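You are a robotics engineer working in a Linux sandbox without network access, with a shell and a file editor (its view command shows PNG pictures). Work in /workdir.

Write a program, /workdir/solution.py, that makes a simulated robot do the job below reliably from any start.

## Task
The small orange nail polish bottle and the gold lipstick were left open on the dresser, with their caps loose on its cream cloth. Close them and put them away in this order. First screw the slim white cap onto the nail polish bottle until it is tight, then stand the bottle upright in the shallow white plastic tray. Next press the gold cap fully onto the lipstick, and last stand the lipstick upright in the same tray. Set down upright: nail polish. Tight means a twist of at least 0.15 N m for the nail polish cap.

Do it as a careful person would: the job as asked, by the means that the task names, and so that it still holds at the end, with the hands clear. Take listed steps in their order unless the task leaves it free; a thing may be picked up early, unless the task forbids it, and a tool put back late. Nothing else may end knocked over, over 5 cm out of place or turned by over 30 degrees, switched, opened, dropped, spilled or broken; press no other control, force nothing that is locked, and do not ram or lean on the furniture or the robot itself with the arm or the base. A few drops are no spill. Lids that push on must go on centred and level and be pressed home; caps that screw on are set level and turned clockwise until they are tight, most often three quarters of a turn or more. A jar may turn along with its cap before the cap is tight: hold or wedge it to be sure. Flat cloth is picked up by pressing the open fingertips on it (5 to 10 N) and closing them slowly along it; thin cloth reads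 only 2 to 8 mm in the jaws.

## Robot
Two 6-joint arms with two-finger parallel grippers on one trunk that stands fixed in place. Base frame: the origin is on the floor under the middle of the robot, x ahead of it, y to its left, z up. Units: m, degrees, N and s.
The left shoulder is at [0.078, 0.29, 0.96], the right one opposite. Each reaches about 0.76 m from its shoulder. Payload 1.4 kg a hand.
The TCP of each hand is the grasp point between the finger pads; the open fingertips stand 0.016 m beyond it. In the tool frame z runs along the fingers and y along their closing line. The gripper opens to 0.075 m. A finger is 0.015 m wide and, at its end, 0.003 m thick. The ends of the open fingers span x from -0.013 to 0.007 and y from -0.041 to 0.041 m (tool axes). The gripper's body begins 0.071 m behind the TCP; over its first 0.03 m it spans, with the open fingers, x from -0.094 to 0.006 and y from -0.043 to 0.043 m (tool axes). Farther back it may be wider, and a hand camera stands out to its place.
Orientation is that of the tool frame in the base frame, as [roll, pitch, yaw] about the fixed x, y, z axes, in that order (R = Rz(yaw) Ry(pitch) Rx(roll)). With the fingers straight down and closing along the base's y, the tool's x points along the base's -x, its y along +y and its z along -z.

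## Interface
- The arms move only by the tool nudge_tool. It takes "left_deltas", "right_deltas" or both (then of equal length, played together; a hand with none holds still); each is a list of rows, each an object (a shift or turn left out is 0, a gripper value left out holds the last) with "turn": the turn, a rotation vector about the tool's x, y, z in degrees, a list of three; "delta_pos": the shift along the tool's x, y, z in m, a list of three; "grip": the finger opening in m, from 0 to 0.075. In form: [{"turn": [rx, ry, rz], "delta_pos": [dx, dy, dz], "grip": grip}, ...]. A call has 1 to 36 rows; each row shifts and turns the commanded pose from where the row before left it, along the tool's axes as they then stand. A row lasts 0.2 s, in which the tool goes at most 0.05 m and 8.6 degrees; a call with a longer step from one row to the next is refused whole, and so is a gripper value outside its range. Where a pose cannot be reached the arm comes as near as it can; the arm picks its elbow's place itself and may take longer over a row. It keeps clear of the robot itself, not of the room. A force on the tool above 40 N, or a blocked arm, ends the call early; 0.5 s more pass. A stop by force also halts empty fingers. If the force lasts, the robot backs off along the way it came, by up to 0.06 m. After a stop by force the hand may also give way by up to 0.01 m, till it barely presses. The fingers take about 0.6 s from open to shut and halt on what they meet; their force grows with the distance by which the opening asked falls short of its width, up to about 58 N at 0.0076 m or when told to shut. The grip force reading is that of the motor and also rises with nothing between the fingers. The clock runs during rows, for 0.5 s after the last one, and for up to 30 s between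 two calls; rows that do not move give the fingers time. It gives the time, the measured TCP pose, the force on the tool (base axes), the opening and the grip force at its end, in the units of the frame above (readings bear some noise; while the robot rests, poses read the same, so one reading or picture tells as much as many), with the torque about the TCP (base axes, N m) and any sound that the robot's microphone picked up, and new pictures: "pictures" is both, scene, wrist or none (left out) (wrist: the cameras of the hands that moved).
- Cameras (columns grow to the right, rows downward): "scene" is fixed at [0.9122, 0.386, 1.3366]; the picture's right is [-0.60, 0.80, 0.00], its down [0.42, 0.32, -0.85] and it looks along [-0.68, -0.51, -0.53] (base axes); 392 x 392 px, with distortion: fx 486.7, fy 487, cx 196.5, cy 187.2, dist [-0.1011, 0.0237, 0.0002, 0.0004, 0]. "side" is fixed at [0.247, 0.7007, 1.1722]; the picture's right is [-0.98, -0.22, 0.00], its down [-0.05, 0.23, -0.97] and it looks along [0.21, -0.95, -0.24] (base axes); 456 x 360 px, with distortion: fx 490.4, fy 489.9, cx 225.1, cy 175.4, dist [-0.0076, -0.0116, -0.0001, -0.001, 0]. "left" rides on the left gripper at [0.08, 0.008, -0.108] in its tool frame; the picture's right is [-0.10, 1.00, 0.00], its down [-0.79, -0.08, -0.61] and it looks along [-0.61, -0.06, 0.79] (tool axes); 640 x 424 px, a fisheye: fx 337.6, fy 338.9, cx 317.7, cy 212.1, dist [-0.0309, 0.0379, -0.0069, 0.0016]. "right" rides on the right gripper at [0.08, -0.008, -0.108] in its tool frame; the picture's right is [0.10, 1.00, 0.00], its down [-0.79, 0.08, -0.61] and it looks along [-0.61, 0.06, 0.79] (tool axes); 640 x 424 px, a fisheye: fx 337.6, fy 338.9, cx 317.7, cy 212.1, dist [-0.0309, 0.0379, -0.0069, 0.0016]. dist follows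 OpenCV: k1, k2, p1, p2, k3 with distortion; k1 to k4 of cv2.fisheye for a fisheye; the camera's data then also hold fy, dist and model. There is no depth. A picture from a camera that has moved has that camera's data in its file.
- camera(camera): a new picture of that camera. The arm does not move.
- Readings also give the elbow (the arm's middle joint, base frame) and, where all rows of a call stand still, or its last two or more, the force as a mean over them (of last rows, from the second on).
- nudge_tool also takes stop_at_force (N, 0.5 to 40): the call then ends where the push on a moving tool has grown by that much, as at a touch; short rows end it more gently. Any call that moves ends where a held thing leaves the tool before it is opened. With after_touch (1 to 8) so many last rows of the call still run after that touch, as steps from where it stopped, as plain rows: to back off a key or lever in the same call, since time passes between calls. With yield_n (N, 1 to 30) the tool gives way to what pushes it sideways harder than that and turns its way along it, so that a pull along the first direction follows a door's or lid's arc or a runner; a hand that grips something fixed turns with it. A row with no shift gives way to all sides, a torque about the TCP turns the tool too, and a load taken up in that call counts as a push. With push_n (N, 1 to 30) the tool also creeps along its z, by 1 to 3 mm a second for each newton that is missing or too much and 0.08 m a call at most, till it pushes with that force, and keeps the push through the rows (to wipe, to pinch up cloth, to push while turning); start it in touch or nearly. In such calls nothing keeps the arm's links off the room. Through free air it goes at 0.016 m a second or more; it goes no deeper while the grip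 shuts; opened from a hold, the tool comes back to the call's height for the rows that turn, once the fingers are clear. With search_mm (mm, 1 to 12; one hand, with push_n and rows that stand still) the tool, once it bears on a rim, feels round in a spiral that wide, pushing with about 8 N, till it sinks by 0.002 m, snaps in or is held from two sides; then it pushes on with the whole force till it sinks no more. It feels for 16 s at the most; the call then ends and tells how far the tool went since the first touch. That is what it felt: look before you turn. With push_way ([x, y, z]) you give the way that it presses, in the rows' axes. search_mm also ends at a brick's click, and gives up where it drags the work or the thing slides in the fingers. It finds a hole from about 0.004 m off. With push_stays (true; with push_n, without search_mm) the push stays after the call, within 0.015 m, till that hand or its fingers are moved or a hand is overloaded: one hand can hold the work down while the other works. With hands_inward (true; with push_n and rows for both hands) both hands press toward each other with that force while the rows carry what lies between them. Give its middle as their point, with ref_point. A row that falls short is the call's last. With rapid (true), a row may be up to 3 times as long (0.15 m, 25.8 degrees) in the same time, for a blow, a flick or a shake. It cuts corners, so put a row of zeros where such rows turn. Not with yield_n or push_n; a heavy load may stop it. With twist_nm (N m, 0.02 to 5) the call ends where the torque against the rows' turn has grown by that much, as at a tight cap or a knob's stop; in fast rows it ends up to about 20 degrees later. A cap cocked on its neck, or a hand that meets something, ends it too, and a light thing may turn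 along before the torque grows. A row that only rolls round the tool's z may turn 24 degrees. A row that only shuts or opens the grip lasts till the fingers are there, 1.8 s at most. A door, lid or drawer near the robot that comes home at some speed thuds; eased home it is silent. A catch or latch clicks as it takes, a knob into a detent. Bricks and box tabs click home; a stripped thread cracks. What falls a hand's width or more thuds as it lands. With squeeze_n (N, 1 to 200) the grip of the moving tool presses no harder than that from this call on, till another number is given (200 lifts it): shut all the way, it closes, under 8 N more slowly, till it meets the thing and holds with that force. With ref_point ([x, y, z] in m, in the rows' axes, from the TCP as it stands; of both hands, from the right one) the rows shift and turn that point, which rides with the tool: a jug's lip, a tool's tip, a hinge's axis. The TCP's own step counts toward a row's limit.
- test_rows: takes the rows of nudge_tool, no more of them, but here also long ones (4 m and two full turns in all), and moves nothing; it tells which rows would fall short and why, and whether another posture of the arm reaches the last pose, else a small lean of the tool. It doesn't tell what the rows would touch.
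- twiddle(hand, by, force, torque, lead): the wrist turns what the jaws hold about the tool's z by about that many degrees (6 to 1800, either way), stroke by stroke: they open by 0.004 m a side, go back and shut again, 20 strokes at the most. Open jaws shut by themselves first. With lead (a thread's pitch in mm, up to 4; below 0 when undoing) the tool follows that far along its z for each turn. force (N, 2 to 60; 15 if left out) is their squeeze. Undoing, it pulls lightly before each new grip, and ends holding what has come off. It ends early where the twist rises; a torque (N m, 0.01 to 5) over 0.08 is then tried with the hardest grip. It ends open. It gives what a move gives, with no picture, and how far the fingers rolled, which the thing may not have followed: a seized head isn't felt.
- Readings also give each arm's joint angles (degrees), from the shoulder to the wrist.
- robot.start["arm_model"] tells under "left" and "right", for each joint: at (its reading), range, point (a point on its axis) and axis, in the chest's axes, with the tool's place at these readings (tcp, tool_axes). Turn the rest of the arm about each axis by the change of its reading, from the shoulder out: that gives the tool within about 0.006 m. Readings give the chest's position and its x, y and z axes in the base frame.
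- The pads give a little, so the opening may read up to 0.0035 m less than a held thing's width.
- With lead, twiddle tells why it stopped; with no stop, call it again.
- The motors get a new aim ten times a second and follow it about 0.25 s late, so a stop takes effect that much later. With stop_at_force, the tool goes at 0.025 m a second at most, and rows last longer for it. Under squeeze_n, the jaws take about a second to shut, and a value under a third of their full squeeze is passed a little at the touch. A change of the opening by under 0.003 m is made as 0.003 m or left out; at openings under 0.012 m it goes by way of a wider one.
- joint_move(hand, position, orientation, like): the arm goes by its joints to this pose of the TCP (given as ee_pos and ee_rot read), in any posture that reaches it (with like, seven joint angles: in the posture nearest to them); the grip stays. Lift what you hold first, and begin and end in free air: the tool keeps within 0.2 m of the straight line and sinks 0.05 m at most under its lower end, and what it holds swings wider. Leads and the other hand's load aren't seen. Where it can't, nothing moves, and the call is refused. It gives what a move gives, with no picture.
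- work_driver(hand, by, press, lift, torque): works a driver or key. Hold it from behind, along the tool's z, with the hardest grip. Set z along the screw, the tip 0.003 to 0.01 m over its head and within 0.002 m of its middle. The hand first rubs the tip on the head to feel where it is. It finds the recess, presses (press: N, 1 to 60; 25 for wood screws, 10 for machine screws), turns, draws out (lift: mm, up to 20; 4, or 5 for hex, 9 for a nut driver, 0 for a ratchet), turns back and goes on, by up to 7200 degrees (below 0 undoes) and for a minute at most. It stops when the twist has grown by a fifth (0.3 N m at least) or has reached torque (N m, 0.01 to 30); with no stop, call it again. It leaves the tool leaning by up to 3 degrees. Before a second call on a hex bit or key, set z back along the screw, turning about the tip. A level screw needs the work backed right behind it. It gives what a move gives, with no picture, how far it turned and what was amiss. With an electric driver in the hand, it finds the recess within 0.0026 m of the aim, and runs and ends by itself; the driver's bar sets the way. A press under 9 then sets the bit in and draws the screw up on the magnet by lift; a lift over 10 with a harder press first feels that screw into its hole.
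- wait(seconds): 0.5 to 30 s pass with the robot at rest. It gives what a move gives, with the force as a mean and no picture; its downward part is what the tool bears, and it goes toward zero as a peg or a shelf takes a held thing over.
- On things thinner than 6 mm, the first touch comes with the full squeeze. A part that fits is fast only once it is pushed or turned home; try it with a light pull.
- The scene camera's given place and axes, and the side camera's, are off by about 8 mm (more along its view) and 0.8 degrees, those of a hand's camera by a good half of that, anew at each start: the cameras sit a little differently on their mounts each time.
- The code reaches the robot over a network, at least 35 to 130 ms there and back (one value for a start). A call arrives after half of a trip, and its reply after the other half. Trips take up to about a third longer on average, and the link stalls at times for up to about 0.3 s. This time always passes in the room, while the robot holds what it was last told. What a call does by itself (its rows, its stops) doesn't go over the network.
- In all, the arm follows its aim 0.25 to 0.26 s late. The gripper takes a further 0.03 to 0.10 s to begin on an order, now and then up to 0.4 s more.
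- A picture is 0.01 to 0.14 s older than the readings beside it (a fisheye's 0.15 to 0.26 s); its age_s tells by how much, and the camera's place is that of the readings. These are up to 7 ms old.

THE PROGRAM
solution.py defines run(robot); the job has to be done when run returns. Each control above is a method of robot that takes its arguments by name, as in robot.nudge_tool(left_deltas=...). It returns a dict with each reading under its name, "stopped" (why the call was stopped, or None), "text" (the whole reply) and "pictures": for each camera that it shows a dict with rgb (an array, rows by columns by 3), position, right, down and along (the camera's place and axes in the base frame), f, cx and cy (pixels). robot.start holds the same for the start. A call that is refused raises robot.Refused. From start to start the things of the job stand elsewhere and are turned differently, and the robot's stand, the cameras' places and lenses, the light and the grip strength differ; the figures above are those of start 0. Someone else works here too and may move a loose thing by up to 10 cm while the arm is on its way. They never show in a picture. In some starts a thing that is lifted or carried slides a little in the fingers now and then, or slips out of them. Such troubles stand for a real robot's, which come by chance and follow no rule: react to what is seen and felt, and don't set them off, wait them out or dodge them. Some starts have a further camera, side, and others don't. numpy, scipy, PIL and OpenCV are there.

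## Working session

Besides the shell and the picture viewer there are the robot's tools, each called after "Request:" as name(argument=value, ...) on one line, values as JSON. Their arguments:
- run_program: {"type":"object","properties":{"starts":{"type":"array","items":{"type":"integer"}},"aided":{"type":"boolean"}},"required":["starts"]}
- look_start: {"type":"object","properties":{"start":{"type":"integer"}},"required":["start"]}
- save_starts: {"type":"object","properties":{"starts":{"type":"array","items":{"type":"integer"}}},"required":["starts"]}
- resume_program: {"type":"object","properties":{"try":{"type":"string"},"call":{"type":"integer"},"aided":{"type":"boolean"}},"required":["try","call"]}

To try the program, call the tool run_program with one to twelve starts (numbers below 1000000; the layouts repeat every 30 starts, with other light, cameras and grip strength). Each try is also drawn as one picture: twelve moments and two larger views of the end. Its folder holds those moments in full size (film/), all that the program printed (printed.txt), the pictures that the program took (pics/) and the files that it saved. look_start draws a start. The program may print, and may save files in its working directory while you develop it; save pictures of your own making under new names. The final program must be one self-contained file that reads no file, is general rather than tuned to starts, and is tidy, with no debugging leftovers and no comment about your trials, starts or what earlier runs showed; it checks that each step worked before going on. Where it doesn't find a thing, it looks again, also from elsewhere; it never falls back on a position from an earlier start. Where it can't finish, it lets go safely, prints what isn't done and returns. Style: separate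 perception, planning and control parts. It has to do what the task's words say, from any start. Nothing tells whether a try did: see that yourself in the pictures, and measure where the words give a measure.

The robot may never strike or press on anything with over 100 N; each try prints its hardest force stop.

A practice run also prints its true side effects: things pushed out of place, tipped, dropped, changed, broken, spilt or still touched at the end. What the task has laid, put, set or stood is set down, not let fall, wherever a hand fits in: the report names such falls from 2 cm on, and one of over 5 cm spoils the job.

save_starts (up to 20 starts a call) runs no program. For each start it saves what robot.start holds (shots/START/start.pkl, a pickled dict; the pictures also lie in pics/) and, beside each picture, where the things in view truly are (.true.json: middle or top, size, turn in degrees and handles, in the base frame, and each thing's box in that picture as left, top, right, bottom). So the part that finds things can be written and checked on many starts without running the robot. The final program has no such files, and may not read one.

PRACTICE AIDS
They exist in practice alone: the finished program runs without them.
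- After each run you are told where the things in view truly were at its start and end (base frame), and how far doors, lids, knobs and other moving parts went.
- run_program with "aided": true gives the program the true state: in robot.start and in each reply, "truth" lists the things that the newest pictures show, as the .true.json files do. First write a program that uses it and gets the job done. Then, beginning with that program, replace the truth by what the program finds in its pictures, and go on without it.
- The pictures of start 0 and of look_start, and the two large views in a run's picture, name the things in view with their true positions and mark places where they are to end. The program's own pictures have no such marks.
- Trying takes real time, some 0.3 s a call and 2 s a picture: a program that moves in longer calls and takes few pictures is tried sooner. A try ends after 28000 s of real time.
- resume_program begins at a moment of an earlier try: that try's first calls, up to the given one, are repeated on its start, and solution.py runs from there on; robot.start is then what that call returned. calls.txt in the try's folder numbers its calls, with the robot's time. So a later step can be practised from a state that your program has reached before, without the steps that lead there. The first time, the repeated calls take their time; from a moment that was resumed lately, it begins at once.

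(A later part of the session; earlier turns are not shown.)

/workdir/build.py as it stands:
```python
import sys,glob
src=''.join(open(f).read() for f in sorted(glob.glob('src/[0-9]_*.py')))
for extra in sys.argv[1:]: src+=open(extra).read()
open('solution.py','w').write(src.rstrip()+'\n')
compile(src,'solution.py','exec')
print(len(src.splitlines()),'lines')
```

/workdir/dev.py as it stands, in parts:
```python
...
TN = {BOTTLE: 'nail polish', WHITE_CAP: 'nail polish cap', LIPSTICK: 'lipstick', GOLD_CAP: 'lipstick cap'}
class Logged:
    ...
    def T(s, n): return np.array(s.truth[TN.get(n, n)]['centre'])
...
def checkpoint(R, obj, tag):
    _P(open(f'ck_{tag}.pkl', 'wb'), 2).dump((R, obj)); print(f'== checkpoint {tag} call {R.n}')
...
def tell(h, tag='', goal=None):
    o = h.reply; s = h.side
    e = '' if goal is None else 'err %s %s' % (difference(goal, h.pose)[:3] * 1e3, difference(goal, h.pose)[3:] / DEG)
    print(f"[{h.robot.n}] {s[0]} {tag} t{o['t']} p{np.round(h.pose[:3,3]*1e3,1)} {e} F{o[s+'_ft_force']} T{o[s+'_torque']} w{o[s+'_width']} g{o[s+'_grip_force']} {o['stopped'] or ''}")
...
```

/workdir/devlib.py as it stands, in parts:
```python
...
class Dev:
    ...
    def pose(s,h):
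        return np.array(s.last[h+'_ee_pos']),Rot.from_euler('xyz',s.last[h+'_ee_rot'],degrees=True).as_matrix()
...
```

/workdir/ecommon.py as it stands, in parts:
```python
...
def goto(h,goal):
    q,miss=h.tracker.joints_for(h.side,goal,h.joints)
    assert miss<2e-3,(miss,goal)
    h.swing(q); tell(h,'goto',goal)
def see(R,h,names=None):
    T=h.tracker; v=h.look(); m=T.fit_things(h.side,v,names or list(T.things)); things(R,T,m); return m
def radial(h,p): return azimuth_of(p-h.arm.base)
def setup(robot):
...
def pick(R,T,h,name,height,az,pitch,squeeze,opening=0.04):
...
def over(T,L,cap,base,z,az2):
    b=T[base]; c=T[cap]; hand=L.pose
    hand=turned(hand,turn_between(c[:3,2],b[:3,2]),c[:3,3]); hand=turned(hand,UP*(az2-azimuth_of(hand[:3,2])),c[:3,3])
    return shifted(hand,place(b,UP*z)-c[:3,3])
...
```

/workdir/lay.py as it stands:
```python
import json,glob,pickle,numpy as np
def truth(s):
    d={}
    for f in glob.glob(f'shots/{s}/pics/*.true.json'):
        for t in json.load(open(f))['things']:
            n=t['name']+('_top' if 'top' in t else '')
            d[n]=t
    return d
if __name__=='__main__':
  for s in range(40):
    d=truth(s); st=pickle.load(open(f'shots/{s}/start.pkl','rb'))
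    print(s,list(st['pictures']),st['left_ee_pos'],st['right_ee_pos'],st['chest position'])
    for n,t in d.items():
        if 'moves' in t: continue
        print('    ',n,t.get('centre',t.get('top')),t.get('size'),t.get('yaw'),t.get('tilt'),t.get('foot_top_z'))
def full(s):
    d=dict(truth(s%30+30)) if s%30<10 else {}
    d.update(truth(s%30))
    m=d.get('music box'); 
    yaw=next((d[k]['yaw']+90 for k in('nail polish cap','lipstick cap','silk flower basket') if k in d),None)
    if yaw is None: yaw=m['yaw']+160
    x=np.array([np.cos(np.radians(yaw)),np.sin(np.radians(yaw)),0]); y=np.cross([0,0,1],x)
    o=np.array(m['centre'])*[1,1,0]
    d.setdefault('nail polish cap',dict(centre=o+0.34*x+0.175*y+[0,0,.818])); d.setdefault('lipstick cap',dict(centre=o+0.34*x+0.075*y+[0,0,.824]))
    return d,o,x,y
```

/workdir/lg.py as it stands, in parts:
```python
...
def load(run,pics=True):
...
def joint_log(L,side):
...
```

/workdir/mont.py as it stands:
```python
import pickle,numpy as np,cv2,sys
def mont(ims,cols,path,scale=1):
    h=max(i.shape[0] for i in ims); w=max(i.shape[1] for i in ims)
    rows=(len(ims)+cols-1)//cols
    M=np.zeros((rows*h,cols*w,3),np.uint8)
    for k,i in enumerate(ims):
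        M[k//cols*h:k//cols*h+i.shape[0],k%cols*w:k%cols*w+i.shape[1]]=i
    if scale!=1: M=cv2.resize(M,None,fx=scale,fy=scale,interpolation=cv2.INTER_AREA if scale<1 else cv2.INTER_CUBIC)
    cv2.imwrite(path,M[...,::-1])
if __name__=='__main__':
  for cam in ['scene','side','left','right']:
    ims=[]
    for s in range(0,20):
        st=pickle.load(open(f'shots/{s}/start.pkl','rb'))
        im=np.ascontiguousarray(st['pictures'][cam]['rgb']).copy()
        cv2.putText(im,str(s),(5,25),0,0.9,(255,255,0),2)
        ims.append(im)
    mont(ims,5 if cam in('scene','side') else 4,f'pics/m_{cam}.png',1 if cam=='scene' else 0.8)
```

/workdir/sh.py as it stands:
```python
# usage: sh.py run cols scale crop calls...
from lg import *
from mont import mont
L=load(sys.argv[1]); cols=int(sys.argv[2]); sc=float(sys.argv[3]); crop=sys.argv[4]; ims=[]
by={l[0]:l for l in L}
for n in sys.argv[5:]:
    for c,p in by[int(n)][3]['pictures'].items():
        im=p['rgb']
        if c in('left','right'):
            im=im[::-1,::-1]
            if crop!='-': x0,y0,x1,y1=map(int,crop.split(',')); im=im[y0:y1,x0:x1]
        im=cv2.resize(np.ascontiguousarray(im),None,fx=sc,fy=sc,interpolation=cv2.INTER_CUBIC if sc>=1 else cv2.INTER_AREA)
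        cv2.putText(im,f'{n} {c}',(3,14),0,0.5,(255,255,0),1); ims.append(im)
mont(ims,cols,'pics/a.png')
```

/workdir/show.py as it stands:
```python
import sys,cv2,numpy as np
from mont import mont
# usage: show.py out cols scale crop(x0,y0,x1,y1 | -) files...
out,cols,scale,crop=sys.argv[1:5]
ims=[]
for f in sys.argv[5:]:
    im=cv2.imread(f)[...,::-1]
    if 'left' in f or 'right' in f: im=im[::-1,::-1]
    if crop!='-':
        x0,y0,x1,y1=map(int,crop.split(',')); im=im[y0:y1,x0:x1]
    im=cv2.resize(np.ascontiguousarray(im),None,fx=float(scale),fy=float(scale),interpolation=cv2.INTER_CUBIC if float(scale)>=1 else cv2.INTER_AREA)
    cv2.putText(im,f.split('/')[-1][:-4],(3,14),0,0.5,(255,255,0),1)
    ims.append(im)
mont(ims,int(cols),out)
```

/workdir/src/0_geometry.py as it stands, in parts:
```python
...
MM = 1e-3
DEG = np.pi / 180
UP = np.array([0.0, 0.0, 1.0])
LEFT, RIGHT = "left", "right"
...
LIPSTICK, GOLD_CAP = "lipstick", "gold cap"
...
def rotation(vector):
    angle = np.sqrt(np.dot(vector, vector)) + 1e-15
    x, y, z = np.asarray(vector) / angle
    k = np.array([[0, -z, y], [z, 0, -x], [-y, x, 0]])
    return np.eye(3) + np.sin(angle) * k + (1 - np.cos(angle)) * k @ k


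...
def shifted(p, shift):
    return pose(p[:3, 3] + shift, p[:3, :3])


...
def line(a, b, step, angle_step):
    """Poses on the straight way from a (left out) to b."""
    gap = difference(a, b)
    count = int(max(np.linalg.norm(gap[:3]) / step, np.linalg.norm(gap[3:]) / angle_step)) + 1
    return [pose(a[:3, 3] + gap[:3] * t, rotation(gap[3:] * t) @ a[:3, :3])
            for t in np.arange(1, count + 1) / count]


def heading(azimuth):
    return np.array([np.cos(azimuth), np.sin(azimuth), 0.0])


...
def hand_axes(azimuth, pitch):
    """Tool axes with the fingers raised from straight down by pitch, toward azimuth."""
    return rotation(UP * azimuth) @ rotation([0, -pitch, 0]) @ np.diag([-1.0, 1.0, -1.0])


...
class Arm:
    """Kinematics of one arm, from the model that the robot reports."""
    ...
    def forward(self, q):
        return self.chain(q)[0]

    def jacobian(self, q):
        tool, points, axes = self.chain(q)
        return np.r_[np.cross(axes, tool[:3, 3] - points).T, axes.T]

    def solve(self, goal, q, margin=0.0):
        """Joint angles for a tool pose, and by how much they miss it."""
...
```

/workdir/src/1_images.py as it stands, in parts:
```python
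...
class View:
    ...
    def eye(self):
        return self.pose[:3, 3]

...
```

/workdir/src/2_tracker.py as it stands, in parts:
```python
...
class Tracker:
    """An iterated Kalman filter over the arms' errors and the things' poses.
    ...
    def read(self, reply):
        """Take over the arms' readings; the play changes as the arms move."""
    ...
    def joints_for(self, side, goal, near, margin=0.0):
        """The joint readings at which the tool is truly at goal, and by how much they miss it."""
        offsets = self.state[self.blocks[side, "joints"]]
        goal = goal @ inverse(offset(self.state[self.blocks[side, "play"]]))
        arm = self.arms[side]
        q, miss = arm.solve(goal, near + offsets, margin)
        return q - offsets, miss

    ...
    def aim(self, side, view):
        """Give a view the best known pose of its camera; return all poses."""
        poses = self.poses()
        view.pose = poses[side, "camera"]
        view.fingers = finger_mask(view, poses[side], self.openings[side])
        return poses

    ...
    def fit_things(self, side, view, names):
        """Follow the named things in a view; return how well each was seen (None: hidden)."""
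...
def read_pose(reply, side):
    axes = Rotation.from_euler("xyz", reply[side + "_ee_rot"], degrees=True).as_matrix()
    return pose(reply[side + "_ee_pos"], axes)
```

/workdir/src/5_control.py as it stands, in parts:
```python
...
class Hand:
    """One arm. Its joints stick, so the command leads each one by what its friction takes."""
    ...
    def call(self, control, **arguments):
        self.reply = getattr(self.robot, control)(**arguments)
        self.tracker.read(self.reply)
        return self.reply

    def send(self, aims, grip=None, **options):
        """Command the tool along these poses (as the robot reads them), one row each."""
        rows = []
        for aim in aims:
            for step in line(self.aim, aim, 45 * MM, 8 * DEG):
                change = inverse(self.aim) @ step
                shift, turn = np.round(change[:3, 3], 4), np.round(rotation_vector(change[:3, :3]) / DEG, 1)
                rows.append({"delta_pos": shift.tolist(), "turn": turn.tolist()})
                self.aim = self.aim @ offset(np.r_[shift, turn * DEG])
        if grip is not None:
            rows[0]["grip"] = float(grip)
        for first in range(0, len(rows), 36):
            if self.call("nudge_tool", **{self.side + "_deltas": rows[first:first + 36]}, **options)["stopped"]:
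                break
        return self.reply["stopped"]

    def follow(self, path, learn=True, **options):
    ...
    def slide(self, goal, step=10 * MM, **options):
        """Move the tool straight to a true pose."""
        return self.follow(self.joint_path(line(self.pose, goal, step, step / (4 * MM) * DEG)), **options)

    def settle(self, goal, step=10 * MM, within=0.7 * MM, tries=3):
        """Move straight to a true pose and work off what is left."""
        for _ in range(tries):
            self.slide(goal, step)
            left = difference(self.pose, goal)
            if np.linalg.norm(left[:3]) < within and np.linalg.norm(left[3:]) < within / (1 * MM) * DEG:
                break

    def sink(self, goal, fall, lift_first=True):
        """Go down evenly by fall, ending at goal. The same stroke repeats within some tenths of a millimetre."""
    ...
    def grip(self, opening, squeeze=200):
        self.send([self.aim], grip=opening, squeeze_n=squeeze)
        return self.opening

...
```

```bash
cd /workdir && cat > e6.py <<'EOF'
def experiment(robot):
    global R
    R=Logged(robot); T=Tracker(R.start,{h:Arm(R.start,h) for h in(LEFT,RIGHT)})
    L,Rt=Hand(R,T,LEFT),Hand(R,T,RIGHT)
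    p=np.array([0.56,0.07,0.87]); az=radial(L,p)
    L.grip(0)
    goto(L,pose(p+UP*0.05,hand_axes(az,45*DEG)))
    L.slide(pose(p,hand_axes(az,45*DEG)))
    def pr(tag):
        o=L.reply; qa=L.arm.solve(L.aim,L.joints)[0]; F=np.r_[o['left_ft_force'],o['left_torque']]
        print(tag,np.round(L.pose[:3,3]*1e3,1),'F',F,'d',(qa-L.joints)/DEG,'tau',L.arm.jacobian(L.joints).T@F,o['stopped'] or '')
        return F
    for i in range(22):
        L.send([shifted(L.aim,-UP*0.002*k) for k in (1,2,3,4,4,4)])
        if pr('down')[2]>22 or L.reply['stopped']: break
    for k in range(6):
        q=L.arm.solve(L.aim,L.joints)[0]
        for s in (1,-1):
            L.send([L.arm.forward(q+s*np.eye(6)[k]*1.5*DEG)]*3); pr(f'j{k}{s:+d}')
        L.send([L.arm.forward(q)]*3)
    L.send(line(L.aim,pose(p,hand_axes(az,45*DEG)),0.008,1))
    L.slide(pose(p-UP*0.04,hand_axes(az,45*DEG)))
    o=L.call('nudge_tool',left_deltas=[{}]*20,push_n=20,push_way=(L.aim[:3,:3].T@-UP).tolist(),push_stays=True); pr('push'); print(o['text'])
EOF
python3 build.py dev.py ecommon.py e6.py
```

```text
924 lines
```

Request:
run_program(starts=[0], aided=true)

```text
start 0: the program ran to its end; ended at 76 s after 42 calls; force stops 1, the hardest at 40 N; side effects: none; picture: runs/014_start0/film.png
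truly, at the start (base frame, m): nail polish middle [0.498, 0.042, 0.824], turned 34.0 degrees; pod tray top [0.376, -0.111, 0.806], turned -146.0 degrees; lipstick middle [0.57, -0.04, 0.835], turned -131.0 degrees; pod tray middle [0.376, -0.111, 0.819], turned -146.0 degrees; music box winding key middle [0.403, -0.202, 0.842], turned to -0.0 degrees (shut 0.0, open 360.0); music box swan middle [0.474, -0.236, 0.915], turned to 0.1 degrees (shut 0.0, open 360.0); music box middle [0.476, -0.238, 0.835], turned -117.0 degrees; nail polish cap middle [0.604, 0.122, 0.818], turned -47.0 degrees; lipstick cap middle [0.672, 0.049, 0.824], turned -47.0 degrees; silk flower basket middle [0.598, -0.247, 0.961], turned -47.0 degrees
truly, at the end (base frame, m): nail polish middle [0.498, 0.042, 0.824], turned 34.0 degrees; pod tray top [0.376, -0.111, 0.806], turned -146.0 degrees; lipstick middle [0.57, -0.04, 0.835], turned -131.0 degrees; nail polish cap middle [0.604, 0.122, 0.818], turned -47.0 degrees; lipstick cap middle [0.672, 0.049, 0.824], turned -47.0 degrees; lace runner middle [0.742, 0.015, 0.801], turned -47.0 degrees; dresser lamp knob middle [0.719, -0.055, 0.82], turned to 0.0 degrees (shut 0.0, open 90.0); china bird middle [0.794, 0.072, 0.835], turned 23.0 degrees; dresser top right drawer middle [0.554, -0.045, 0.623], slid to 0.0 (shut 0.0, open 0.349); pod tray middle [0.376, -0.111, 0.819], turned -146.0 degrees; music box winding key middle [0.403, -0.202, 0.842], turned to 0.0 degrees (shut 0.0, open 360.0); music box swan middle [0.475, -0.236, 0.915], turned to 0.1 degrees (shut 0.0, open 360.0); gift bag middle [0.843, 0.203, 0.933], turned -59.0 degrees; music box middle [0.476, -0.238, 0.835], turned -117.0 degrees; dresser lamp cord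 middle [0.9, -0.087, 0.823]; dresser lamp middle [0.765, -0.104, 1.031], turned -137.0 degrees
truly, parts that move: music box winding key turns from 0 (shut) to 360 (open) degrees: -0 at the start, -0 to -0 on the way, 0 at the end; music box swan turns from 0 (shut) to 360 (open) degrees: 0.1 at the start, 0.1 to 0.1 on the way, 0.1 at the end; dresser lamp knob turns from 0 (shut) to 90 (open) degrees: 0 at the start, 0 to 0 on the way, 0 at the end; dresser top right drawer slides from 0 (shut) to 349 (open) mm: 0 at the start, 0 to 0 on the way, 0 at the end
  47.3 813.7] F [-9.4   5.1  18.8   0.07  0.11  0.15] d [ 0.16  6.24  1.21  4.03 -0.46 -0.71] tau [-0.54 -9.17 -3.58 -1.51  0.24  0.04] 
j2+1 [601.7  47.7 812.3] F [-10.7    5.3   22.2    0.39   0.68   0.16] d [ 0.16  7.61  2.09  5.27 -0.47 -0.31] tau [ -0.33 -10.28  -3.79  -1.31   0.22   0.02] 
j2-1 [604.9  50.  817.7] F [-1.6   0.8   2.2   0.08  0.16  0.07] d [ 0.28  8.03 -0.37  4.52 -1.18 -0.23] tau [-0.11 -0.84 -0.09  0.07  0.08  0.03] stopped in row 3 (left hand): the force on the tool passed its limit at 40 N (the readings are from after the stop); the commanded pose is now the measured one
j3+1 [605.   50.4 817.3] F [1.5  0.2  3.   0.1  0.21 0.02] d [ 0.36  8.02  0.87  6.48 -1.01 -0.16] tau [-0.5  -1.69 -1.32 -0.52  0.15 -0.03] 
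j3-1 [605.   49.9 817.9] F [ 0.2  -0.3   2.6   0.01 -0.03  0.05] d [ 0.3   8.05  0.86  3.57 -1.09 -0.11] tau [ 0.06 -1.57 -1.11 -0.55  0.02  0.01] 
j4+1 [605.6  52.1 818. ] F [1.8  0.   1.9  0.01 0.11 0.  ] d [ 0.16  8.11  0.76  5.09 -0.87 -0.3 ] tau [-0.45 -1.23 -1.14 -0.51  0.1  -0.  ] 
j4-1 [603.9  47.7 817.6] F [-0.9   1.2   2.6   0.09  0.1  -0.14] d [ 0.15  8.04  0.61  5.53 -2.21  0.16] tau [-0.29 -1.19 -0.44 -0.14  0.02 -0.14] 
j5+1 [604.6  49.7 817.8] F [-0.8   2.2   2.8   0.12  0.17 -0.29] d [ 0.3   8.11  0.54  5.52 -1.03  1.17] tau [-0.71 -1.18 -0.34 -0.04  0.05 -0.26] 
j5-1 [604.8  50.1 817.9] F [-2.    1.8   2.   -0.01  0.03  0.01] d [ 0.2   8.12  0.5   5.59 -1.12 -0.4 ] tau [-0.49 -0.77  0.08  0.07  0.14 -0.01] 
push [589.3  56.9 831.9] F [-4.1   2.3   0.    0.03  0.06  0.  ] d [-0.06 -2.16 -3.32 16.54 -0.97 -0.51] tau [-0.22  0.67  1.56  0.87  0.07 -0.02] 
t: 75.8
left_ee_pos: [0.5893, 0.0569, 0.8319]
left_ee_rot: [179.9, 56.0, 155.8]
left_ft_force: [-4.1, 2.3, 0.0]
left_mean force: [-4.45, 2.25, 2.08]
left_still pressing with: 20
left_torque: [0.03, 0.06, 0.0]
left_width: 0.0
left_grip_force: 0.1
left_joint angles: [24.8, 43.9, 0.0, 95.6, -15.5, 90.7, 0.4]
left_elbow: [0.2441, 0.215, 1.1499]
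right_ee_pos: [0.2524, -0.1043, 1.0234]
right_ee_rot: [-179.1, -0.3, -179.7]
right_ft_force: [0.3, -1.0, 0.7]
right_mean force: [-0.03, 0.03, 0.02]
right_torque: [0.01, -0.02, 0.02]
right_width: 0.075
right_grip_force: 0.0
right_joint angles: [39.9, 9.0, 0.0, 85.0, 86.7, 90.5, 39.7]
right_elbow: [0.1071, -0.2611, 1.2211]
left joints allow a turn about the tool's z of: [120.0, -120.0]
chest position: [-0.0001, -0.0002, 0.96]
chest axes: [[1.0, 0.0, 0.0], [0.0, 1.0, 0.0], [0.0, 0.0, 1.0]]
stops so far: 1, the hardest at 40 N
```

```bash
cd /workdir && head -24 runs/014_start0/printed.txt | cut -c1-220
```

```text
[2] l goto t6.3 p[558.2  74.3 914.7] err [-1.8  4.3 -5.3] [0.65 0.91 0.53] F[0.4, -0.1, 2.2] T[-0.01, 0.08, 0.04] w0.0 g40.8 
down [560.3  65.5 864.1] F [ 0.3  -0.5   2.    0.02  0.07  0.06] d [ 0.02  0.65  0.29 -0.37 -0.28 -0.13] tau [ 0.12 -1.04 -0.82 -0.31 -0.02  0.06] 
down [560.3  65.5 856.3] F [-0.1   0.3   2.1   0.03  0.03  0.02] d [ 0.02  0.75  0.13 -0.21 -0.27 -0.13] tau [-0.15 -1.06 -0.67 -0.21  0.06 -0.01] 
down [560.4  65.1 849.3] F [-0.2  -0.2   2.3   0.    0.05  0.02] d [-0.01  0.83  0.26 -0.42 -0.3  -0.16] tau [ 0.13 -1.17 -0.76 -0.26 -0.05  0.04] 
down [560.7  65.3 841.1] F [ 1.   -0.5   1.6   0.01  0.11  0.03] d [ 0.03  0.85  0.13 -0.21 -0.27 -0.13] tau [-0.01 -0.88 -0.83 -0.35 -0.01  0.05] 
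down [561.2  65.8 832.6] F [ 0.   -0.1   2.7   0.08  0.06  0.05] d [ 0.09  0.74  0.27 -0.34 -0.29 -0.15] tau [ 0.   -1.36 -0.9  -0.3   0.05  0.01] 
down [561.   65.6 824.8] F [ 0.   -0.5   1.9   0.03  0.05  0.  ] d [ 0.08  0.82  0.21 -0.36 -0.23 -0.09] tau [ 0.25 -0.98 -0.69 -0.25 -0.07  0.02] 
down [561.2  65.  819. ] F [-0.8  -0.1   3.   -0.01  0.07  0.04] d [ 0.03  1.1   0.16 -0.39 -0.27 -0.13] tau [ 0.2  -1.45 -0.78 -0.23 -0.07  0.08] 
down [561.3  65.1 818.5] F [-3.2   1.    7.    0.06  0.14  0.04] d [ 0.05  2.08  0.34 -1.45 -0.25 -0.11] tau [ 0.21 -3.11 -1.21 -0.18 -0.05  0.05] 
down [572.7  59.6 818.2] F [-2.5   1.8   4.8   0.02  0.05  0.05] d [ 0.    1.8   0.58  1.99 -0.38 -0.15] tau [-0.37 -2.14 -0.68 -0.11  0.13  0.01] 
down [577.9  57.3 817.6] F [-2.9   0.3   5.5  -0.02  0.06  0.04] d [ 0.02  2.2   0.62  3.26 -0.36 -0.15] tau [ 0.51 -2.6  -1.06 -0.32 -0.16  0.1 ] 
down [583.   54.7 816.7] F [-2.3   0.9   6.9  -0.01  0.    0.05] d [ 0.04  2.48  0.9   4.19 -0.25 -0.14] tau [ 0.04 -3.5  -1.74 -0.69  0.    0.05] 
down [588.3  52.2 816.6] F [-2.9   0.7   7.9  -0.03 -0.04  0.04] d [ 0.01  2.82  1.27  4.98 -0.37 -0.16] tau [ 0.31 -4.08 -2.04 -0.87 -0.08  0.06] 
down [593.3  48.9 815.9] F [-1.9   3.    8.2  -0.03 -0.05  0.02] d [-0.07  3.09  1.41  6.27 -0.35 -0.15] tau [-1.14 -4.3  -2.17 -0.97  0.33 -0.07] 
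down [598.1  47.6 815.6] F [-3.4   1.7   7.6  -0.03 -0.05  0.05] d [ 0.04  3.52  1.56  7.09 -0.25 -0.1 ] tau [-0.11 -3.87 -1.71 -0.78  0.05  0.03] 
down [600.6  46.9 814.8] F [-4.9   2.9  10.6   0.   -0.06  0.1 ] d [ 0.06  4.24  1.61  7.02 -0.33 -0.09] tau [-0.43 -5.35 -2.26 -1.03  0.19  0.01] 
down [600.8  46.8 813.9] F [-9.1   3.6  15.5   0.12  0.35  0.03] d [ 0.09  5.32  1.54  6.02 -0.23 -0.02] tau [ 0.33 -7.15 -2.37 -0.81 -0.1   0.08] 
down [601.   47.  813.5] F [-11.8    6.3   19.     0.25   0.57   0.03] d [ 0.1   6.5   1.48  4.79 -0.3  -0.07] tau [-0.45 -8.39 -2.29 -0.59  0.13  0.  ] 
down [600.7  45.6 812.7] F [-19.3    8.4   22.8    0.31   0.67   0.08] d [-0.04  7.62  1.33  3.82 -0.34 -0.09] tau [ 0.29 -9.33 -1.14  0.11 -0.05  0.08] 
j0+1 [600.   44.3 812.8] F [-16.3   10.    23.2   -0.08   0.05  -0.14] d [ 0.97  7.65  1.29  3.83 -1.47  0.25] tau [ -1.09 -10.59  -2.67  -1.02   0.24  -0.11] 
j0-1 [603.9  51.5 812.4] F [-19.6    6.    23.7    0.36   0.59   0.32] d [-0.93  7.51  1.46  3.81 -0.66 -0.84] tau [  1.29 -10.01  -1.77  -0.22  -0.13   0.22] 
j1+1 [601.8  47.  811.5] F [-21.7   10.4   28.5    0.06   0.16   0.12] d [ 0.13  8.89  1.55  3.74 -0.46 -0.76] tau [ -0.26 -12.73  -2.88  -0.97   0.12   0.07] 
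j1-1 [601.8  47.3 813.7] F [-9.4   5.1  18.8   0.07  0.11  0.15] d [ 0.16  6.24  1.21  4.03 -0.46 -0.71] tau [-0.54 -9.17 -3.58 -1.51  0.24  0.04] 
j2+1 [601.7  47.7 812.3] F [-10.7    5.3   22.2    0.39   0.68   0.16] d [ 0.16  7.61  2.09  5.27 -0.47 -0.31] tau [ -0.33 -10.28  -3.79  -1.31   0.22   0.02] 
```

View /workdir/runs/014_start0/film.png

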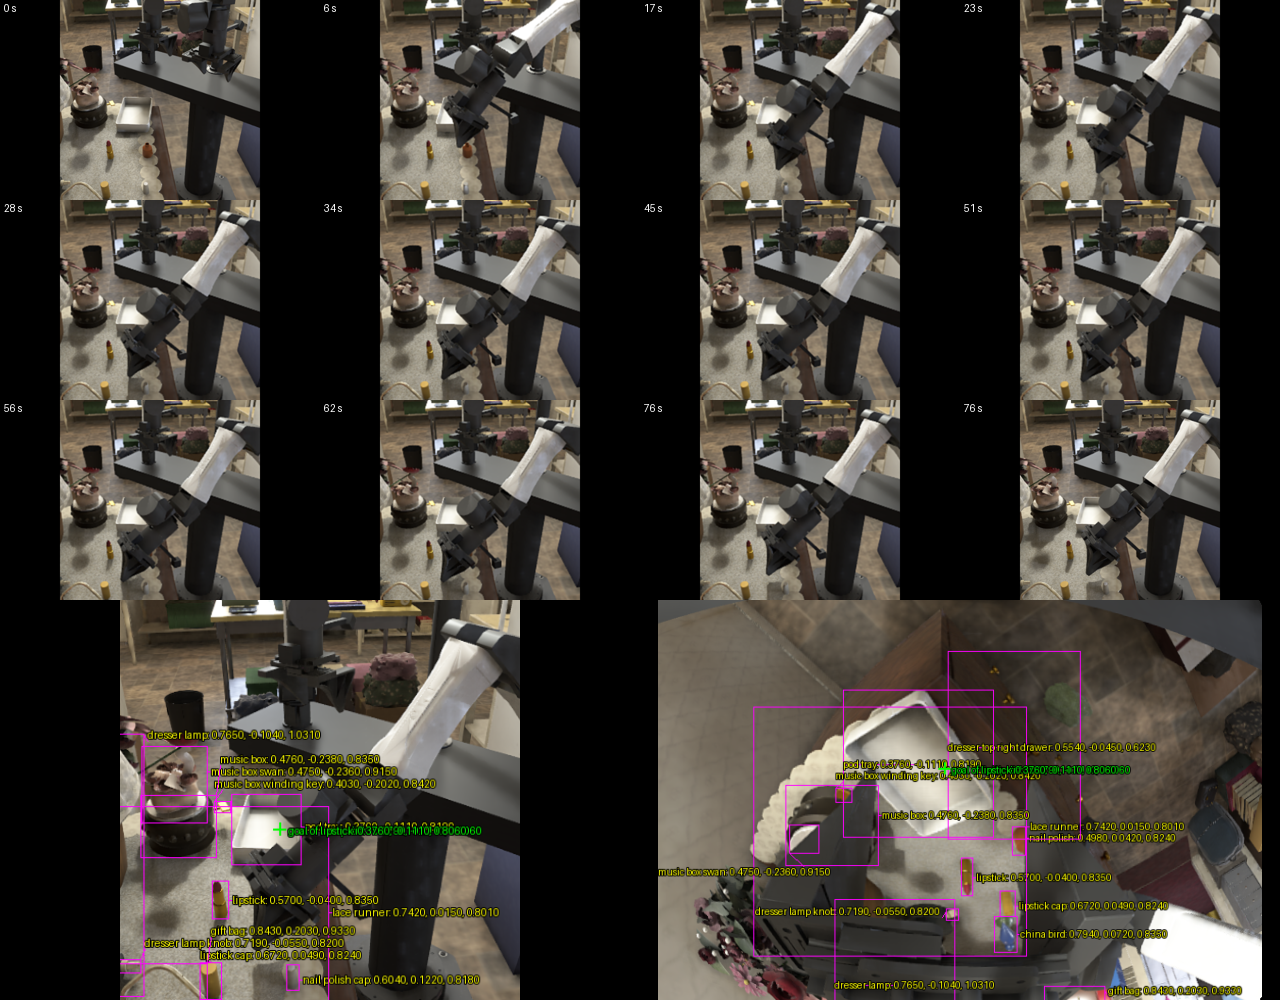

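```bash
cd /workdir && python3 -c "
from lay import *
np.set_printoptions(precision=3,suppress=True,linewidth=200)
for s in range(30):
    d,o,x,y=full(s); f=lambda n: np.array([(np.array(d[n]['centre'])-o)@x,(np.array(d[n]['centre'])-o)@y]) if n in d else None
    print(s,'o',o[:2],'yaw %.0f'%np.degrees(np.arctan2(x[1],x[0])),'b',f('nail polish'),'l',f('lipstick'),'t',f('pod tray'),'fb',f('silk flower basket'),'key',f('music box winding key'))
"
```

```text
0 o [ 0.476 -0.238] yaw 43 b [0.207 0.19 ] l [0.204 0.081] t [0.013 0.161] fb [ 0.083 -0.09 ] key [-0.029  0.076]
1 o [ 0.457 -0.276] yaw 42 b [0.181 0.172] l [0.2   0.054] t [0.039 0.154] fb [ 0.083 -0.091] key [-0.027  0.076]
2 o [ 0.538 -0.157] yaw 51 b [0.205 0.19 ] l [0.158 0.08 ] t [0.041 0.154] fb [ 0.084 -0.091] key [-0.027  0.076]
3 o [ 0.444 -0.298] yaw 39 b [0.172 0.175] l [0.201 0.054] t [0.041 0.155] fb [ 0.083 -0.091] key [-0.027  0.076]
4 o [ 0.489 -0.207] yaw 48 b [0.17  0.179] l [0.2   0.056] t [0.039 0.154] fb [ 0.084 -0.09 ] key [-0.028  0.076]
5 o [ 0.447 -0.25 ] yaw 39 b [0.187 0.187] l [0.19 0.08] t [0.04  0.156] fb [ 0.083 -0.09 ] key [-0.028  0.077]
6 o [ 0.479 -0.285] yaw 43 b [0.178 0.199] l [0.213 0.092] t [0.039 0.155] fb [ 0.085 -0.09 ] key [-0.028  0.075]
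7 o [ 0.477 -0.182] yaw 48 b [0.223 0.165] l [0.173 0.082] t [0.039 0.155] fb [ 0.084 -0.09 ] key [-0.027  0.076]
8 o [ 0.468 -0.201] yaw 40 b [0.211 0.163] l [0.178 0.08 ] t [0.014 0.167] fb [ 0.083 -0.091] key [-0.027  0.076]
9 o [ 0.5   -0.192] yaw 50 b [0.184 0.168] l [0.199 0.055] t [0.04  0.155] fb [ 0.084 -0.09 ] key [-0.027  0.076]
10 o [ 0.493 -0.237] yaw 50 b [0.218 0.183] l [0.191 0.078] t [0.04  0.155] fb None key [-0.027  0.076]
11 o [ 0.481 -0.17 ] yaw 48 b [0.223 0.146] l [0.2   0.055] t [0.04  0.154] fb [ 0.083 -0.091] key [-0.027  0.076]
12 o [ 0.453 -0.313] yaw 40 b [0.181 0.181] l [0.2   0.054] t [0.04  0.155] fb [ 0.083 -0.091] key [-0.027  0.076]
13 o [ 0.479 -0.256] yaw 45 b [0.158 0.186] l [0.199 0.054] t [0.04  0.155] fb None key [-0.028  0.076]
14 o [ 0.49  -0.266] yaw 44 b [0.214 0.149] l [0.2   0.053] t [0.04  0.154] fb None key [-0.027  0.076]
15 o [ 0.509 -0.177] yaw 47 b [0.164 0.189] l [0.2   0.055] t [0.039 0.154] fb [ 0.084 -0.09 ] key [-0.028  0.076]
16 o [ 0.452 -0.2  ] yaw 40 b [0.172 0.182] l [0.199 0.056] t [0.011 0.154] fb [ 0.084 -0.09 ] key [-0.029  0.076]
17 o [ 0.431 -0.258] yaw 39 b [0.171 0.177] l [0.201 0.054] t [0.041 0.155] fb [ 0.083 -0.091] key [-0.027  0.076]
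18 o [ 0.485 -0.236] yaw 44 b [0.212 0.168] l [0.171 0.082] t [0.04  0.155] fb [ 0.084 -0.09 ] key [-0.028  0.077]
19 o [ 0.48  -0.215] yaw 43 b [0.167 0.191] l [0.212 0.076] t [0.039 0.155] fb [ 0.084 -0.09 ] key [-0.028  0.075]
20 o [ 0.453 -0.254] yaw 45 b [0.208 0.191] l [0.201 0.076] t [0.04  0.155] fb [ 0.083 -0.091] key [-0.028  0.077]
21 o [ 0.549 -0.193] yaw 48 b [0.213 0.151] l [0.199 0.057] t [0.039 0.156] fb None key [-0.029  0.077]
22 o [ 0.482 -0.159] yaw 49 b [0.215 0.179] l [0.179 0.083] t [0.039 0.155] fb [ 0.084 -0.09 ] key [-0.029  0.076]
23 o [ 0.526 -0.196] yaw 46 b [0.223 0.159] l [0.153 0.107] t [-0.008  0.163] fb None key [-0.028  0.076]
24 o [ 0.463 -0.232] yaw 44 b [0.211 0.159] l [0.201 0.054] t [-0.018  0.151] fb [ 0.083 -0.091] key [-0.028  0.077]
25 o [ 0.499 -0.206] yaw 52 b [0.217 0.158] l [0.139 0.077] t [0.04  0.155] fb [ 0.083 -0.09 ] key [-0.028  0.077]
26 o [ 0.465 -0.303] yaw 42 b [0.215 0.149] l [0.199 0.055] t [0.04  0.155] fb [ 0.083 -0.09 ] key [-0.028  0.076]
27 o [ 0.512 -0.179] yaw 48 b [0.178 0.178] l [0.2   0.056] t [0.039 0.155] fb [ 0.085 -0.089] key [-0.028  0.076]
28 o [ 0.454 -0.21 ] yaw 47 b [0.179 0.174] l [0.199 0.056] t [0.039 0.155] fb [ 0.084 -0.09 ] key [-0.028  0.076]
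29 o [ 0.459 -0.216] yaw 41 b [0.198 0.165] l [0.199 0.056] t [0.039 0.156] fb [ 0.084 -0.089] key [-0.029  0.077]
```

```bash
cd /workdir && python3 - <<'EOF'
s=open('src/5_control.py').read()
s=s.replace("""**options)["stopped"]:
                break
""","""**options)["stopped"]:
                self.aim = read_pose(self.reply, self.side)
                break
""")
open('src/5_control.py','w').write(s)
EOF
cat > e7.py <<'EOF'
KJ=np.array([80,80,80,10,10,10.])
def extra(o): return [l for l in o['text'].split('\n') if not l.startswith(('left','right','chest','t:','stops'))]
def press(R,T,L,Rt,forces):
    g=L.pose; trim=np.zeros(6); f0=0
    for f in forces:
        g[2,3]=L.pose[2,3]; q=T.joints_for(LEFT,g,L.joints)[0]
        trim+=0.5*(q-L.joints)
        give=L.arm.jacobian(q).T@np.r_[-UP,0,0,0]/KJ
        L.send([L.arm.forward(q+trim+give*x) for x in list(np.linspace(f0,f,5)[1:])+[f]]); f0=f
        tell(L,f'press {f}',g); print('     ',extra(L.reply),trim/DEG)
        if L.reply['stopped']: break
def experiment(robot):
    global R
    R,T,L,Rt,fr=setup(robot); two=[LIPSTICK,GOLD_CAP]
    az=radial(L,T[GOLD_CAP][:3,3])
    pick(R,T,L,GOLD_CAP,0.033,az,55*DEG,50)
    L.slide(shifted(L.pose,UP*0.085)); see(R,L)
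    az2=radial(L,T[LIPSTICK][:3,3]); b=T[LIPSTICK][:3,3]; ar=fr[3]+65*DEG
    Rt.settle(pose(b-heading(ar)*0.09+UP*0.11,hand_axes(ar,50*DEG)),within=3*MM); see(R,Rt)
    L.settle(over(T,L,GOLD_CAP,LIPSTICK,0.08,az2)); see(R,L,two); see(R,Rt,two)
    checkpoint(R,(T,L,Rt,fr),'over')
    A=rotation(UP*az2); trim=np.zeros(3); H=0.0658
    def rel(): return T[GOLD_CAP][:3,3]-T[LIPSTICK][:3,3]
    def look():
        return [None if x is None else round(float(x),2) for h in(L,Rt) for x in T.fit_things(h.side,h.look(),two).values()]
    want=UP*(H+0.003)
    for i in range(6):
        g=shifted(over(T,L,GOLD_CAP,LIPSTICK,0,az2),want+trim); L.sink(g,0.012); m=look()
        miss=rel()-want; trim-=miss*(0.9 if i==0 else 0.6); print('  rehearse',A.T@miss*1e3,m)
        if np.linalg.norm(miss[:2])<0.6*MM: break
    for k in range(9):
        g=shifted(g,-UP*0.005); L.sink(g,0.005,False); r=A.T@rel()*1e3; tell(L,'down'); m=look(); print('  ',r,A.T@rel()*1e3,m,[(R.truth[TN[n]]['centre'],R.truth[TN[n]]['tilt']) for n in two],extra(L.reply))
        if L.pose[2,3]-g[2,3]+trim[2]>0.003: break
    checkpoint(R,(T,L,Rt,fr),'on')
    if rel()[2]<0.04:
        press(R,T,L,Rt,np.arange(3,31,3)); look(); print(A.T@rel()*1e3,[(R.truth[TN[n]]['centre'],R.truth[TN[n]]['tilt']) for n in two])
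EOF
python3 build.py dev.py ecommon.py e7.py
```

```text
938 lines
```

Request:
run_program(starts=[0], aided=true)

```text
start 0: the program ran to its end; ended at 84 s after 60 calls; force stops 0; side effects: lipstick/cap is still touched; picture: runs/015_start0/film.png
truly, at the start (base frame, m): nail polish middle [0.498, 0.042, 0.824], turned 34.0 degrees; pod tray top [0.376, -0.111, 0.806], turned -146.0 degrees; lipstick middle [0.57, -0.04, 0.835], turned -131.0 degrees; pod tray middle [0.376, -0.111, 0.819], turned -146.0 degrees; music box winding key middle [0.403, -0.202, 0.842], turned to -0.0 degrees (shut 0.0, open 360.0); music box swan middle [0.474, -0.236, 0.915], turned to 0.1 degrees (shut 0.0, open 360.0); music box middle [0.476, -0.238, 0.835], turned -117.0 degrees; nail polish cap middle [0.604, 0.122, 0.818], turned -47.0 degrees; lipstick cap middle [0.672, 0.049, 0.824], turned -47.0 degrees; silk flower basket middle [0.598, -0.247, 0.961], turned -47.0 degrees
truly, at the end (base frame, m): nail polish middle [0.498, 0.042, 0.824], turned 34.0 degrees; lipstick middle [0.57, -0.04, 0.835], turned -131.0 degrees; lipstick cap middle [0.569, -0.04, 0.904], turned -59.0 degrees; pod tray middle [0.376, -0.111, 0.819], turned -146.0 degrees; music box winding key middle [0.403, -0.202, 0.842], turned to -0.0 degrees (shut 0.0, open 360.0); music box swan middle [0.474, -0.236, 0.915], turned to 0.1 degrees (shut 0.0, open 360.0); dresser lamp knob middle [0.719, -0.055, 0.82], turned to 0.0 degrees (shut 0.0, open 90.0); music box middle [0.476, -0.238, 0.835], turned -117.0 degrees; nail polish cap middle [0.604, 0.122, 0.818], turned -47.0 degrees; lace runner middle [0.742, 0.015, 0.801], turned -47.0 degrees; silk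 flower basket middle [0.598, -0.247, 0.961], turned -47.0 degrees; china bird middle [0.794, 0.072, 0.835], turned 23.0 degrees; dresser lamp middle [0.765, -0.104, 1.031], turned -137.0 degrees; dresser top right drawer middle [0.554, -0.045, 0.623], slid to 0.0 (shut 0.0, open 0.349); dresser lamp cord middle [0.9, -0.087, 0.823]; gift bag middle [0.843, 0.203, 0.933], turned -59.0 degrees
truly, parts that move: music box winding key turns from 0 (shut) to 360 (open) degrees: -0 at the start, -0 to -0 on the way, -0 at the end; music box swan turns from 0 (shut) to 360 (open) degrees: 0.1 at the start, 0.1 to 0.1 on the way, 0.1 at the end; dresser lamp knob turns from 0 (shut) to 90 (open) degrees: 0 at the start, 0 to 0 on the way, 0 at the end; dresser top right drawer slides from 0 (shut) to 349 (open) mm: 0 at the start, 0 to 0 on the way, 0 at the end
4  41.4 819.3] tilt 0.0 d[ 4.4 -0.6 -4.7]/0; lipl (0.72)[575.8 -40.4 830.6] tilt 0.1 d[ 5.8 -0.4 -4.4]/0; capg (0.86)[677.4  50.4 820. ] tilt 0.0 d[ 5.4  1.4 -4. ]/0; capw (0.51)[608.2 123.5 814.3] tilt 0.0 d[ 4.2  1.5 -3.7]/0
[24] l at t37.7 p[677.7  50.3 829.5] err [ 0.29 -0.01 -0.76] [0.   0.1  0.04] F[-8.3, 3.2, 1.3] T[-0.01, 0.05, 0.05] w0.04 g0.0 
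   [25] botn (-)[502.1  41.7 819.5] tilt 0.0 d[ 4.1 -0.3 -4.5]/0; lipl (-)[575.6 -40.  830.8] tilt 0.1 d[ 5.6  0.  -4.2]/0; capg (0.77)[677.1  50.9 820.2] tilt 0.0 d[ 5.1  1.9 -3.8]/0; capw (0.47)[607.7 123.9 814.4] tilt 0.0 d[ 3.7  1.9 -3.6]/0
[27] l at t40.4 p[676.9  50.9 830. ] err [-0.22 -0.   -0.46] [ 0.28  0.24 -0.09] F[1.5, -0.1, -2.0] T[-0.04, -0.02, -0.02] w0.04 g0.1 
   [28] botn (-)[502.3  41.6 819.4] tilt 0.0 d[ 4.3 -0.4 -4.6]/0; lipl (-)[575.9 -40.  830.7] tilt 0.1 d[ 5.9 -0.  -4.3]/0; capg (0.79)[677.5  50.9 820.1] tilt 0.0 d[ 5.5  1.9 -3.9]/0; capw (0.49)[607.9 123.9 814.3] tilt 0.0 d[ 3.9  1.9 -3.7]/0
[29] l closed t42.1 p[677.2  50.4 830. ]  F[5.7, -2.0, 0.4] T[-0.02, 0.04, -0.02] w0.019 g45.7 
   [30] capg (0.73)[676.9  50.7 821.5] tilt 0.3 d[ 3.9  1.7 -4.5]/0
   [32] botn (-)[502.3  41.6 819.4] tilt 0.0 d[ 4.3 -0.4 -4.6]/0; lipl (-)[575.9 -40.1 830.7] tilt 0.1 d[ 5.9 -0.1 -4.3]/0; capg (0.63)[674.6  51.2 906.9] tilt 0.4 d[ 2.6  2.2 -3.1]/0; capw (-)[607.8 123.9 814.4] tilt 0.0 d[ 3.8  1.9 -3.6]/0
   [34] botn (0.95)[504.   44.1 818.2] tilt 0.0 d[ 6.   2.1 -5.8]/0; lipl (0.96)[578.  -36.9 829.5] tilt 0.1 d[ 8.   3.1 -5.5]/0; capg (0.55)[676.9  53.4 905.3] tilt 1.0 d[ 4.9  4.4 -4.7]/0; capw (0.27)[609.2 126.9 813.1] tilt 0.0 d[ 5.2  4.9 -4.9]/0
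   [38] lipl (0.93)[576.9 -36.9 829.1] tilt 0.1 d[ 6.9  3.1 -5.9]/0; capg (0.62)[580.6 -32.1 898.7] tilt 0.6 d[ 4.6  4.9 -5.3]/1
   [39] lipl (0.97)[577.1 -36.4 829.3] tilt 0.1 d[ 7.1  3.6 -5.7]/0; capg (0.53)[581.9 -32.7 898.4] tilt 0.7 d[ 5.9  4.3 -5.6]/1
== checkpoint over call 39
  rehearse [ 4.57 -1.13 15.03] [0.93, 0.59, 0.96, 0.57]
  rehearse [ 3.65 -0.76 12.75] [0.93, 0.6, 0.96, 0.6]
  rehearse [ 1.62 -0.76  8.46] [0.95, 0.62, 0.96, 0.52]
  rehearse [-3.27  0.23  9.27] [0.95, 0.61, 0.99, 0.53]
  rehearse [-2.24 -0.27 12.32] [0.94, 0.6, 0.97, 0.54]
  rehearse [-1.52 -0.67 11.79] [0.94, 0.6, 0.98, 0.54]
[58] l down t83.2 p[577.  -35.9 907.5]  F[1.6, -1.7, 3.8] T[0.09, 0.23, 0.04] w0.0188 g45.4 
   [-1.38  0.2  80.05] [-1.29 -0.67 80.03] [0.95, 0.59, 0.97, 0.53] [([0.57, -0.04, 0.835], 0), ([0.569, -0.04, 0.904], 1)] []
== checkpoint on call 60
```

```bash
cd /workdir && ls runs/015_start0/film runs/015_start0/pics | head -30; python3 sh.py 015 2 1 - 59 60
```

```text
runs/015_start0/film:
00_0s.png
01_8s.png
02_14s.png
03_27s.png
04_33s.png
05_39s.png
06_45s.png
07_52s.png
08_59s.png
09_76s.png
10_83s.png
11_84s.png

runs/015_start0/pics:
000_left.json
000_left.png
000_right.json
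000_right.png
000_scene.json
000_scene.png
000_side.json
000_side.png
002_left.json
002_left.png
005_left.json
005_left.png
007_left.json
007_left.png
010_left.json
```

View /workdir/pics/a.png

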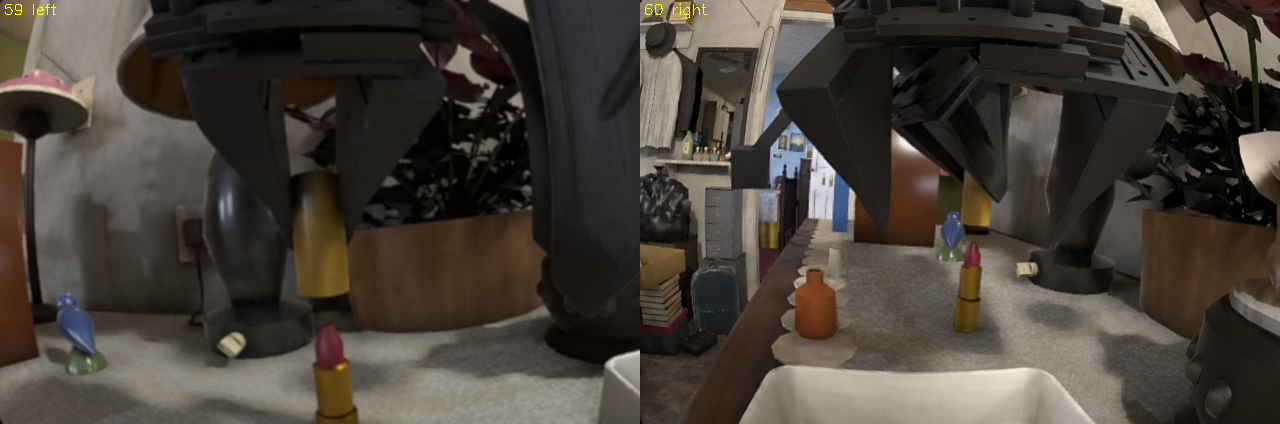

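```bash
cd /workdir && python3 -c "
from lg import *
L=load('015',False)
for j in joint_log(L,LEFT)[-10:]: print(j['n'],j['p'][:3,3]*1e3,j['aim'][:3,3]*1e3,(j['aims'][-1]-j['q'])/DEG,j['q']/DEG,j['F'])
print(L[55][3]['text'])
print(Arm(L[0][3],LEFT).limits/DEG)
"; python3 show.py pics/a.png 1 2 - runs/015_start0/film/11_84s.png
```

```text
35 [575.8 -40.6 913.7] [571.55 -45.67 922.98] [ 0.54 -1.18  0.44 -0.07 -0.33 -0.26] [33.53 43.97 73.91  7.52 90.66  1.45] [ 1.4   1.   -0.8  -0.06  0.04 -0.03]
36 [574.4 -40.7 913.3] [569.09 -46.95 921.9 ] [ 0.69 -1.07  0.28  0.18 -0.35 -0.36] [33.54 43.83 74.1   7.66 90.4   1.36] [ 1.1   1.3  -2.2  -0.08  0.06 -0.04]
37 [574.3 -43.3 916.4] [571.57 -49.11 927.22] [ 0.52 -1.01  0.02 -0.13 -0.26 -0.07] [33.81 43.76 73.78  7.67 90.51  0.92] [ 7.8  -4.5  -1.6   0.03  0.26 -0.05]
40 [572.  -49.5 919.6] [566.1  -49.19 897.19] [ 0.18  1.38  1.38 -0.68 -0.34  0.2 ] [34.43 43.23 74.88  5.79 90.76  1.51] [ 2.6  -0.5   2.2   0.1   0.2  -0.08]
43 [571.1 -48.3 917.2] [563.18 -45.48 882.34] [ 0.11  2.1   2.55 -1.76 -0.38 -0.12] [34.36 42.59 77.2   3.2  90.7   1.55] [ 3.3  -2.    2.    0.07  0.2   0.01]
46 [569.2 -47.  912.9] [561.61 -43.68 874.65] [ 0.05  2.59  2.4  -1.89 -0.39 -0.11] [34.34 42.27 78.94  1.58 90.64  1.69] [ 4.3  -2.8   3.5   0.14  0.28 -0.01]
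49 [566.1 -43.6 913.5] [560.92 -42.72 869.63] [ 0.08  3.41  3.08 -4.39 -0.53 -0.24] [34.23 41.7  78.97  3.22 90.62  1.68] [ 1.1  -0.4   2.3   0.14  0.33 -0.01]
52 [566.5 -45.1 916.7] [562.44 -43.97 863.87] [ 0.    4.41  3.22 -5.24 -0.5  -0.16] [34.34 41.86 77.79  4.45 90.61  1.42] [ 0.2   0.2   2.7   0.09  0.29 -0.04]
55 [567.4 -45.4 916.1] [563.4  -45.1  856.64] [ 0.15  5.11  3.64 -6.46 -0.14 -0.05] [34.26 42.16 77.34  4.7  90.3   1.15] [ 0.7  -1.4   3.3   0.09  0.31 -0.03]
58 [568.  -44.7 915.5] [563.66 -44.63 851.69] [ 0.17  5.62  3.64 -6.78 -0.21 -0.09] [34.18 42.12 77.69  4.19 90.32  1.15] [ 1.6  -1.7   3.8   0.09  0.23  0.04]
t: 80.7
left_ee_pos: [0.5674, -0.0454, 0.9161]
left_ee_rot: [-178.6, 55.8, 147.8]
left_ft_force: [0.7, -1.4, 3.3]
left_torque: [0.09, 0.31, -0.03]
left_width: 0.019
left_grip_force: 45.7
left_joint angles: [34.2, 42.1, 0.0, 77.4, 4.7, 90.3, 1.2]
left_elbow: [0.2232, 0.189, 1.1561]
right_ee_pos: [0.4864, -0.0758, 0.8855]
right_ee_rot: [-176.1, 43.9, -158.9]
right_ft_force: [-3.4, -1.3, -0.9]
right_torque: [-0.03, -0.17, 0.06]
right_width: 0.075
right_grip_force: 0.2
right_joint angles: [30.7, 23.4, 0.0, 106.9, 6.7, 100.5, 7.0]
right_elbow: [0.167, -0.2359, 1.202]
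left joints allow a turn about the tool's z of: [20.0, -120.0]
chest position: [-0.0001, 0.0002, 0.9601]
chest axes: [[1.0, 0.0, 0.0], [0.0, 1.0, 0.0], [0.0, 0.0, 1.0]]
[[-148.  173.]
 [ -88.  118.]
 [   2.  175.]
 [ -88.   88.]
 [   2.  178.]
 [-118.  118.]]
```

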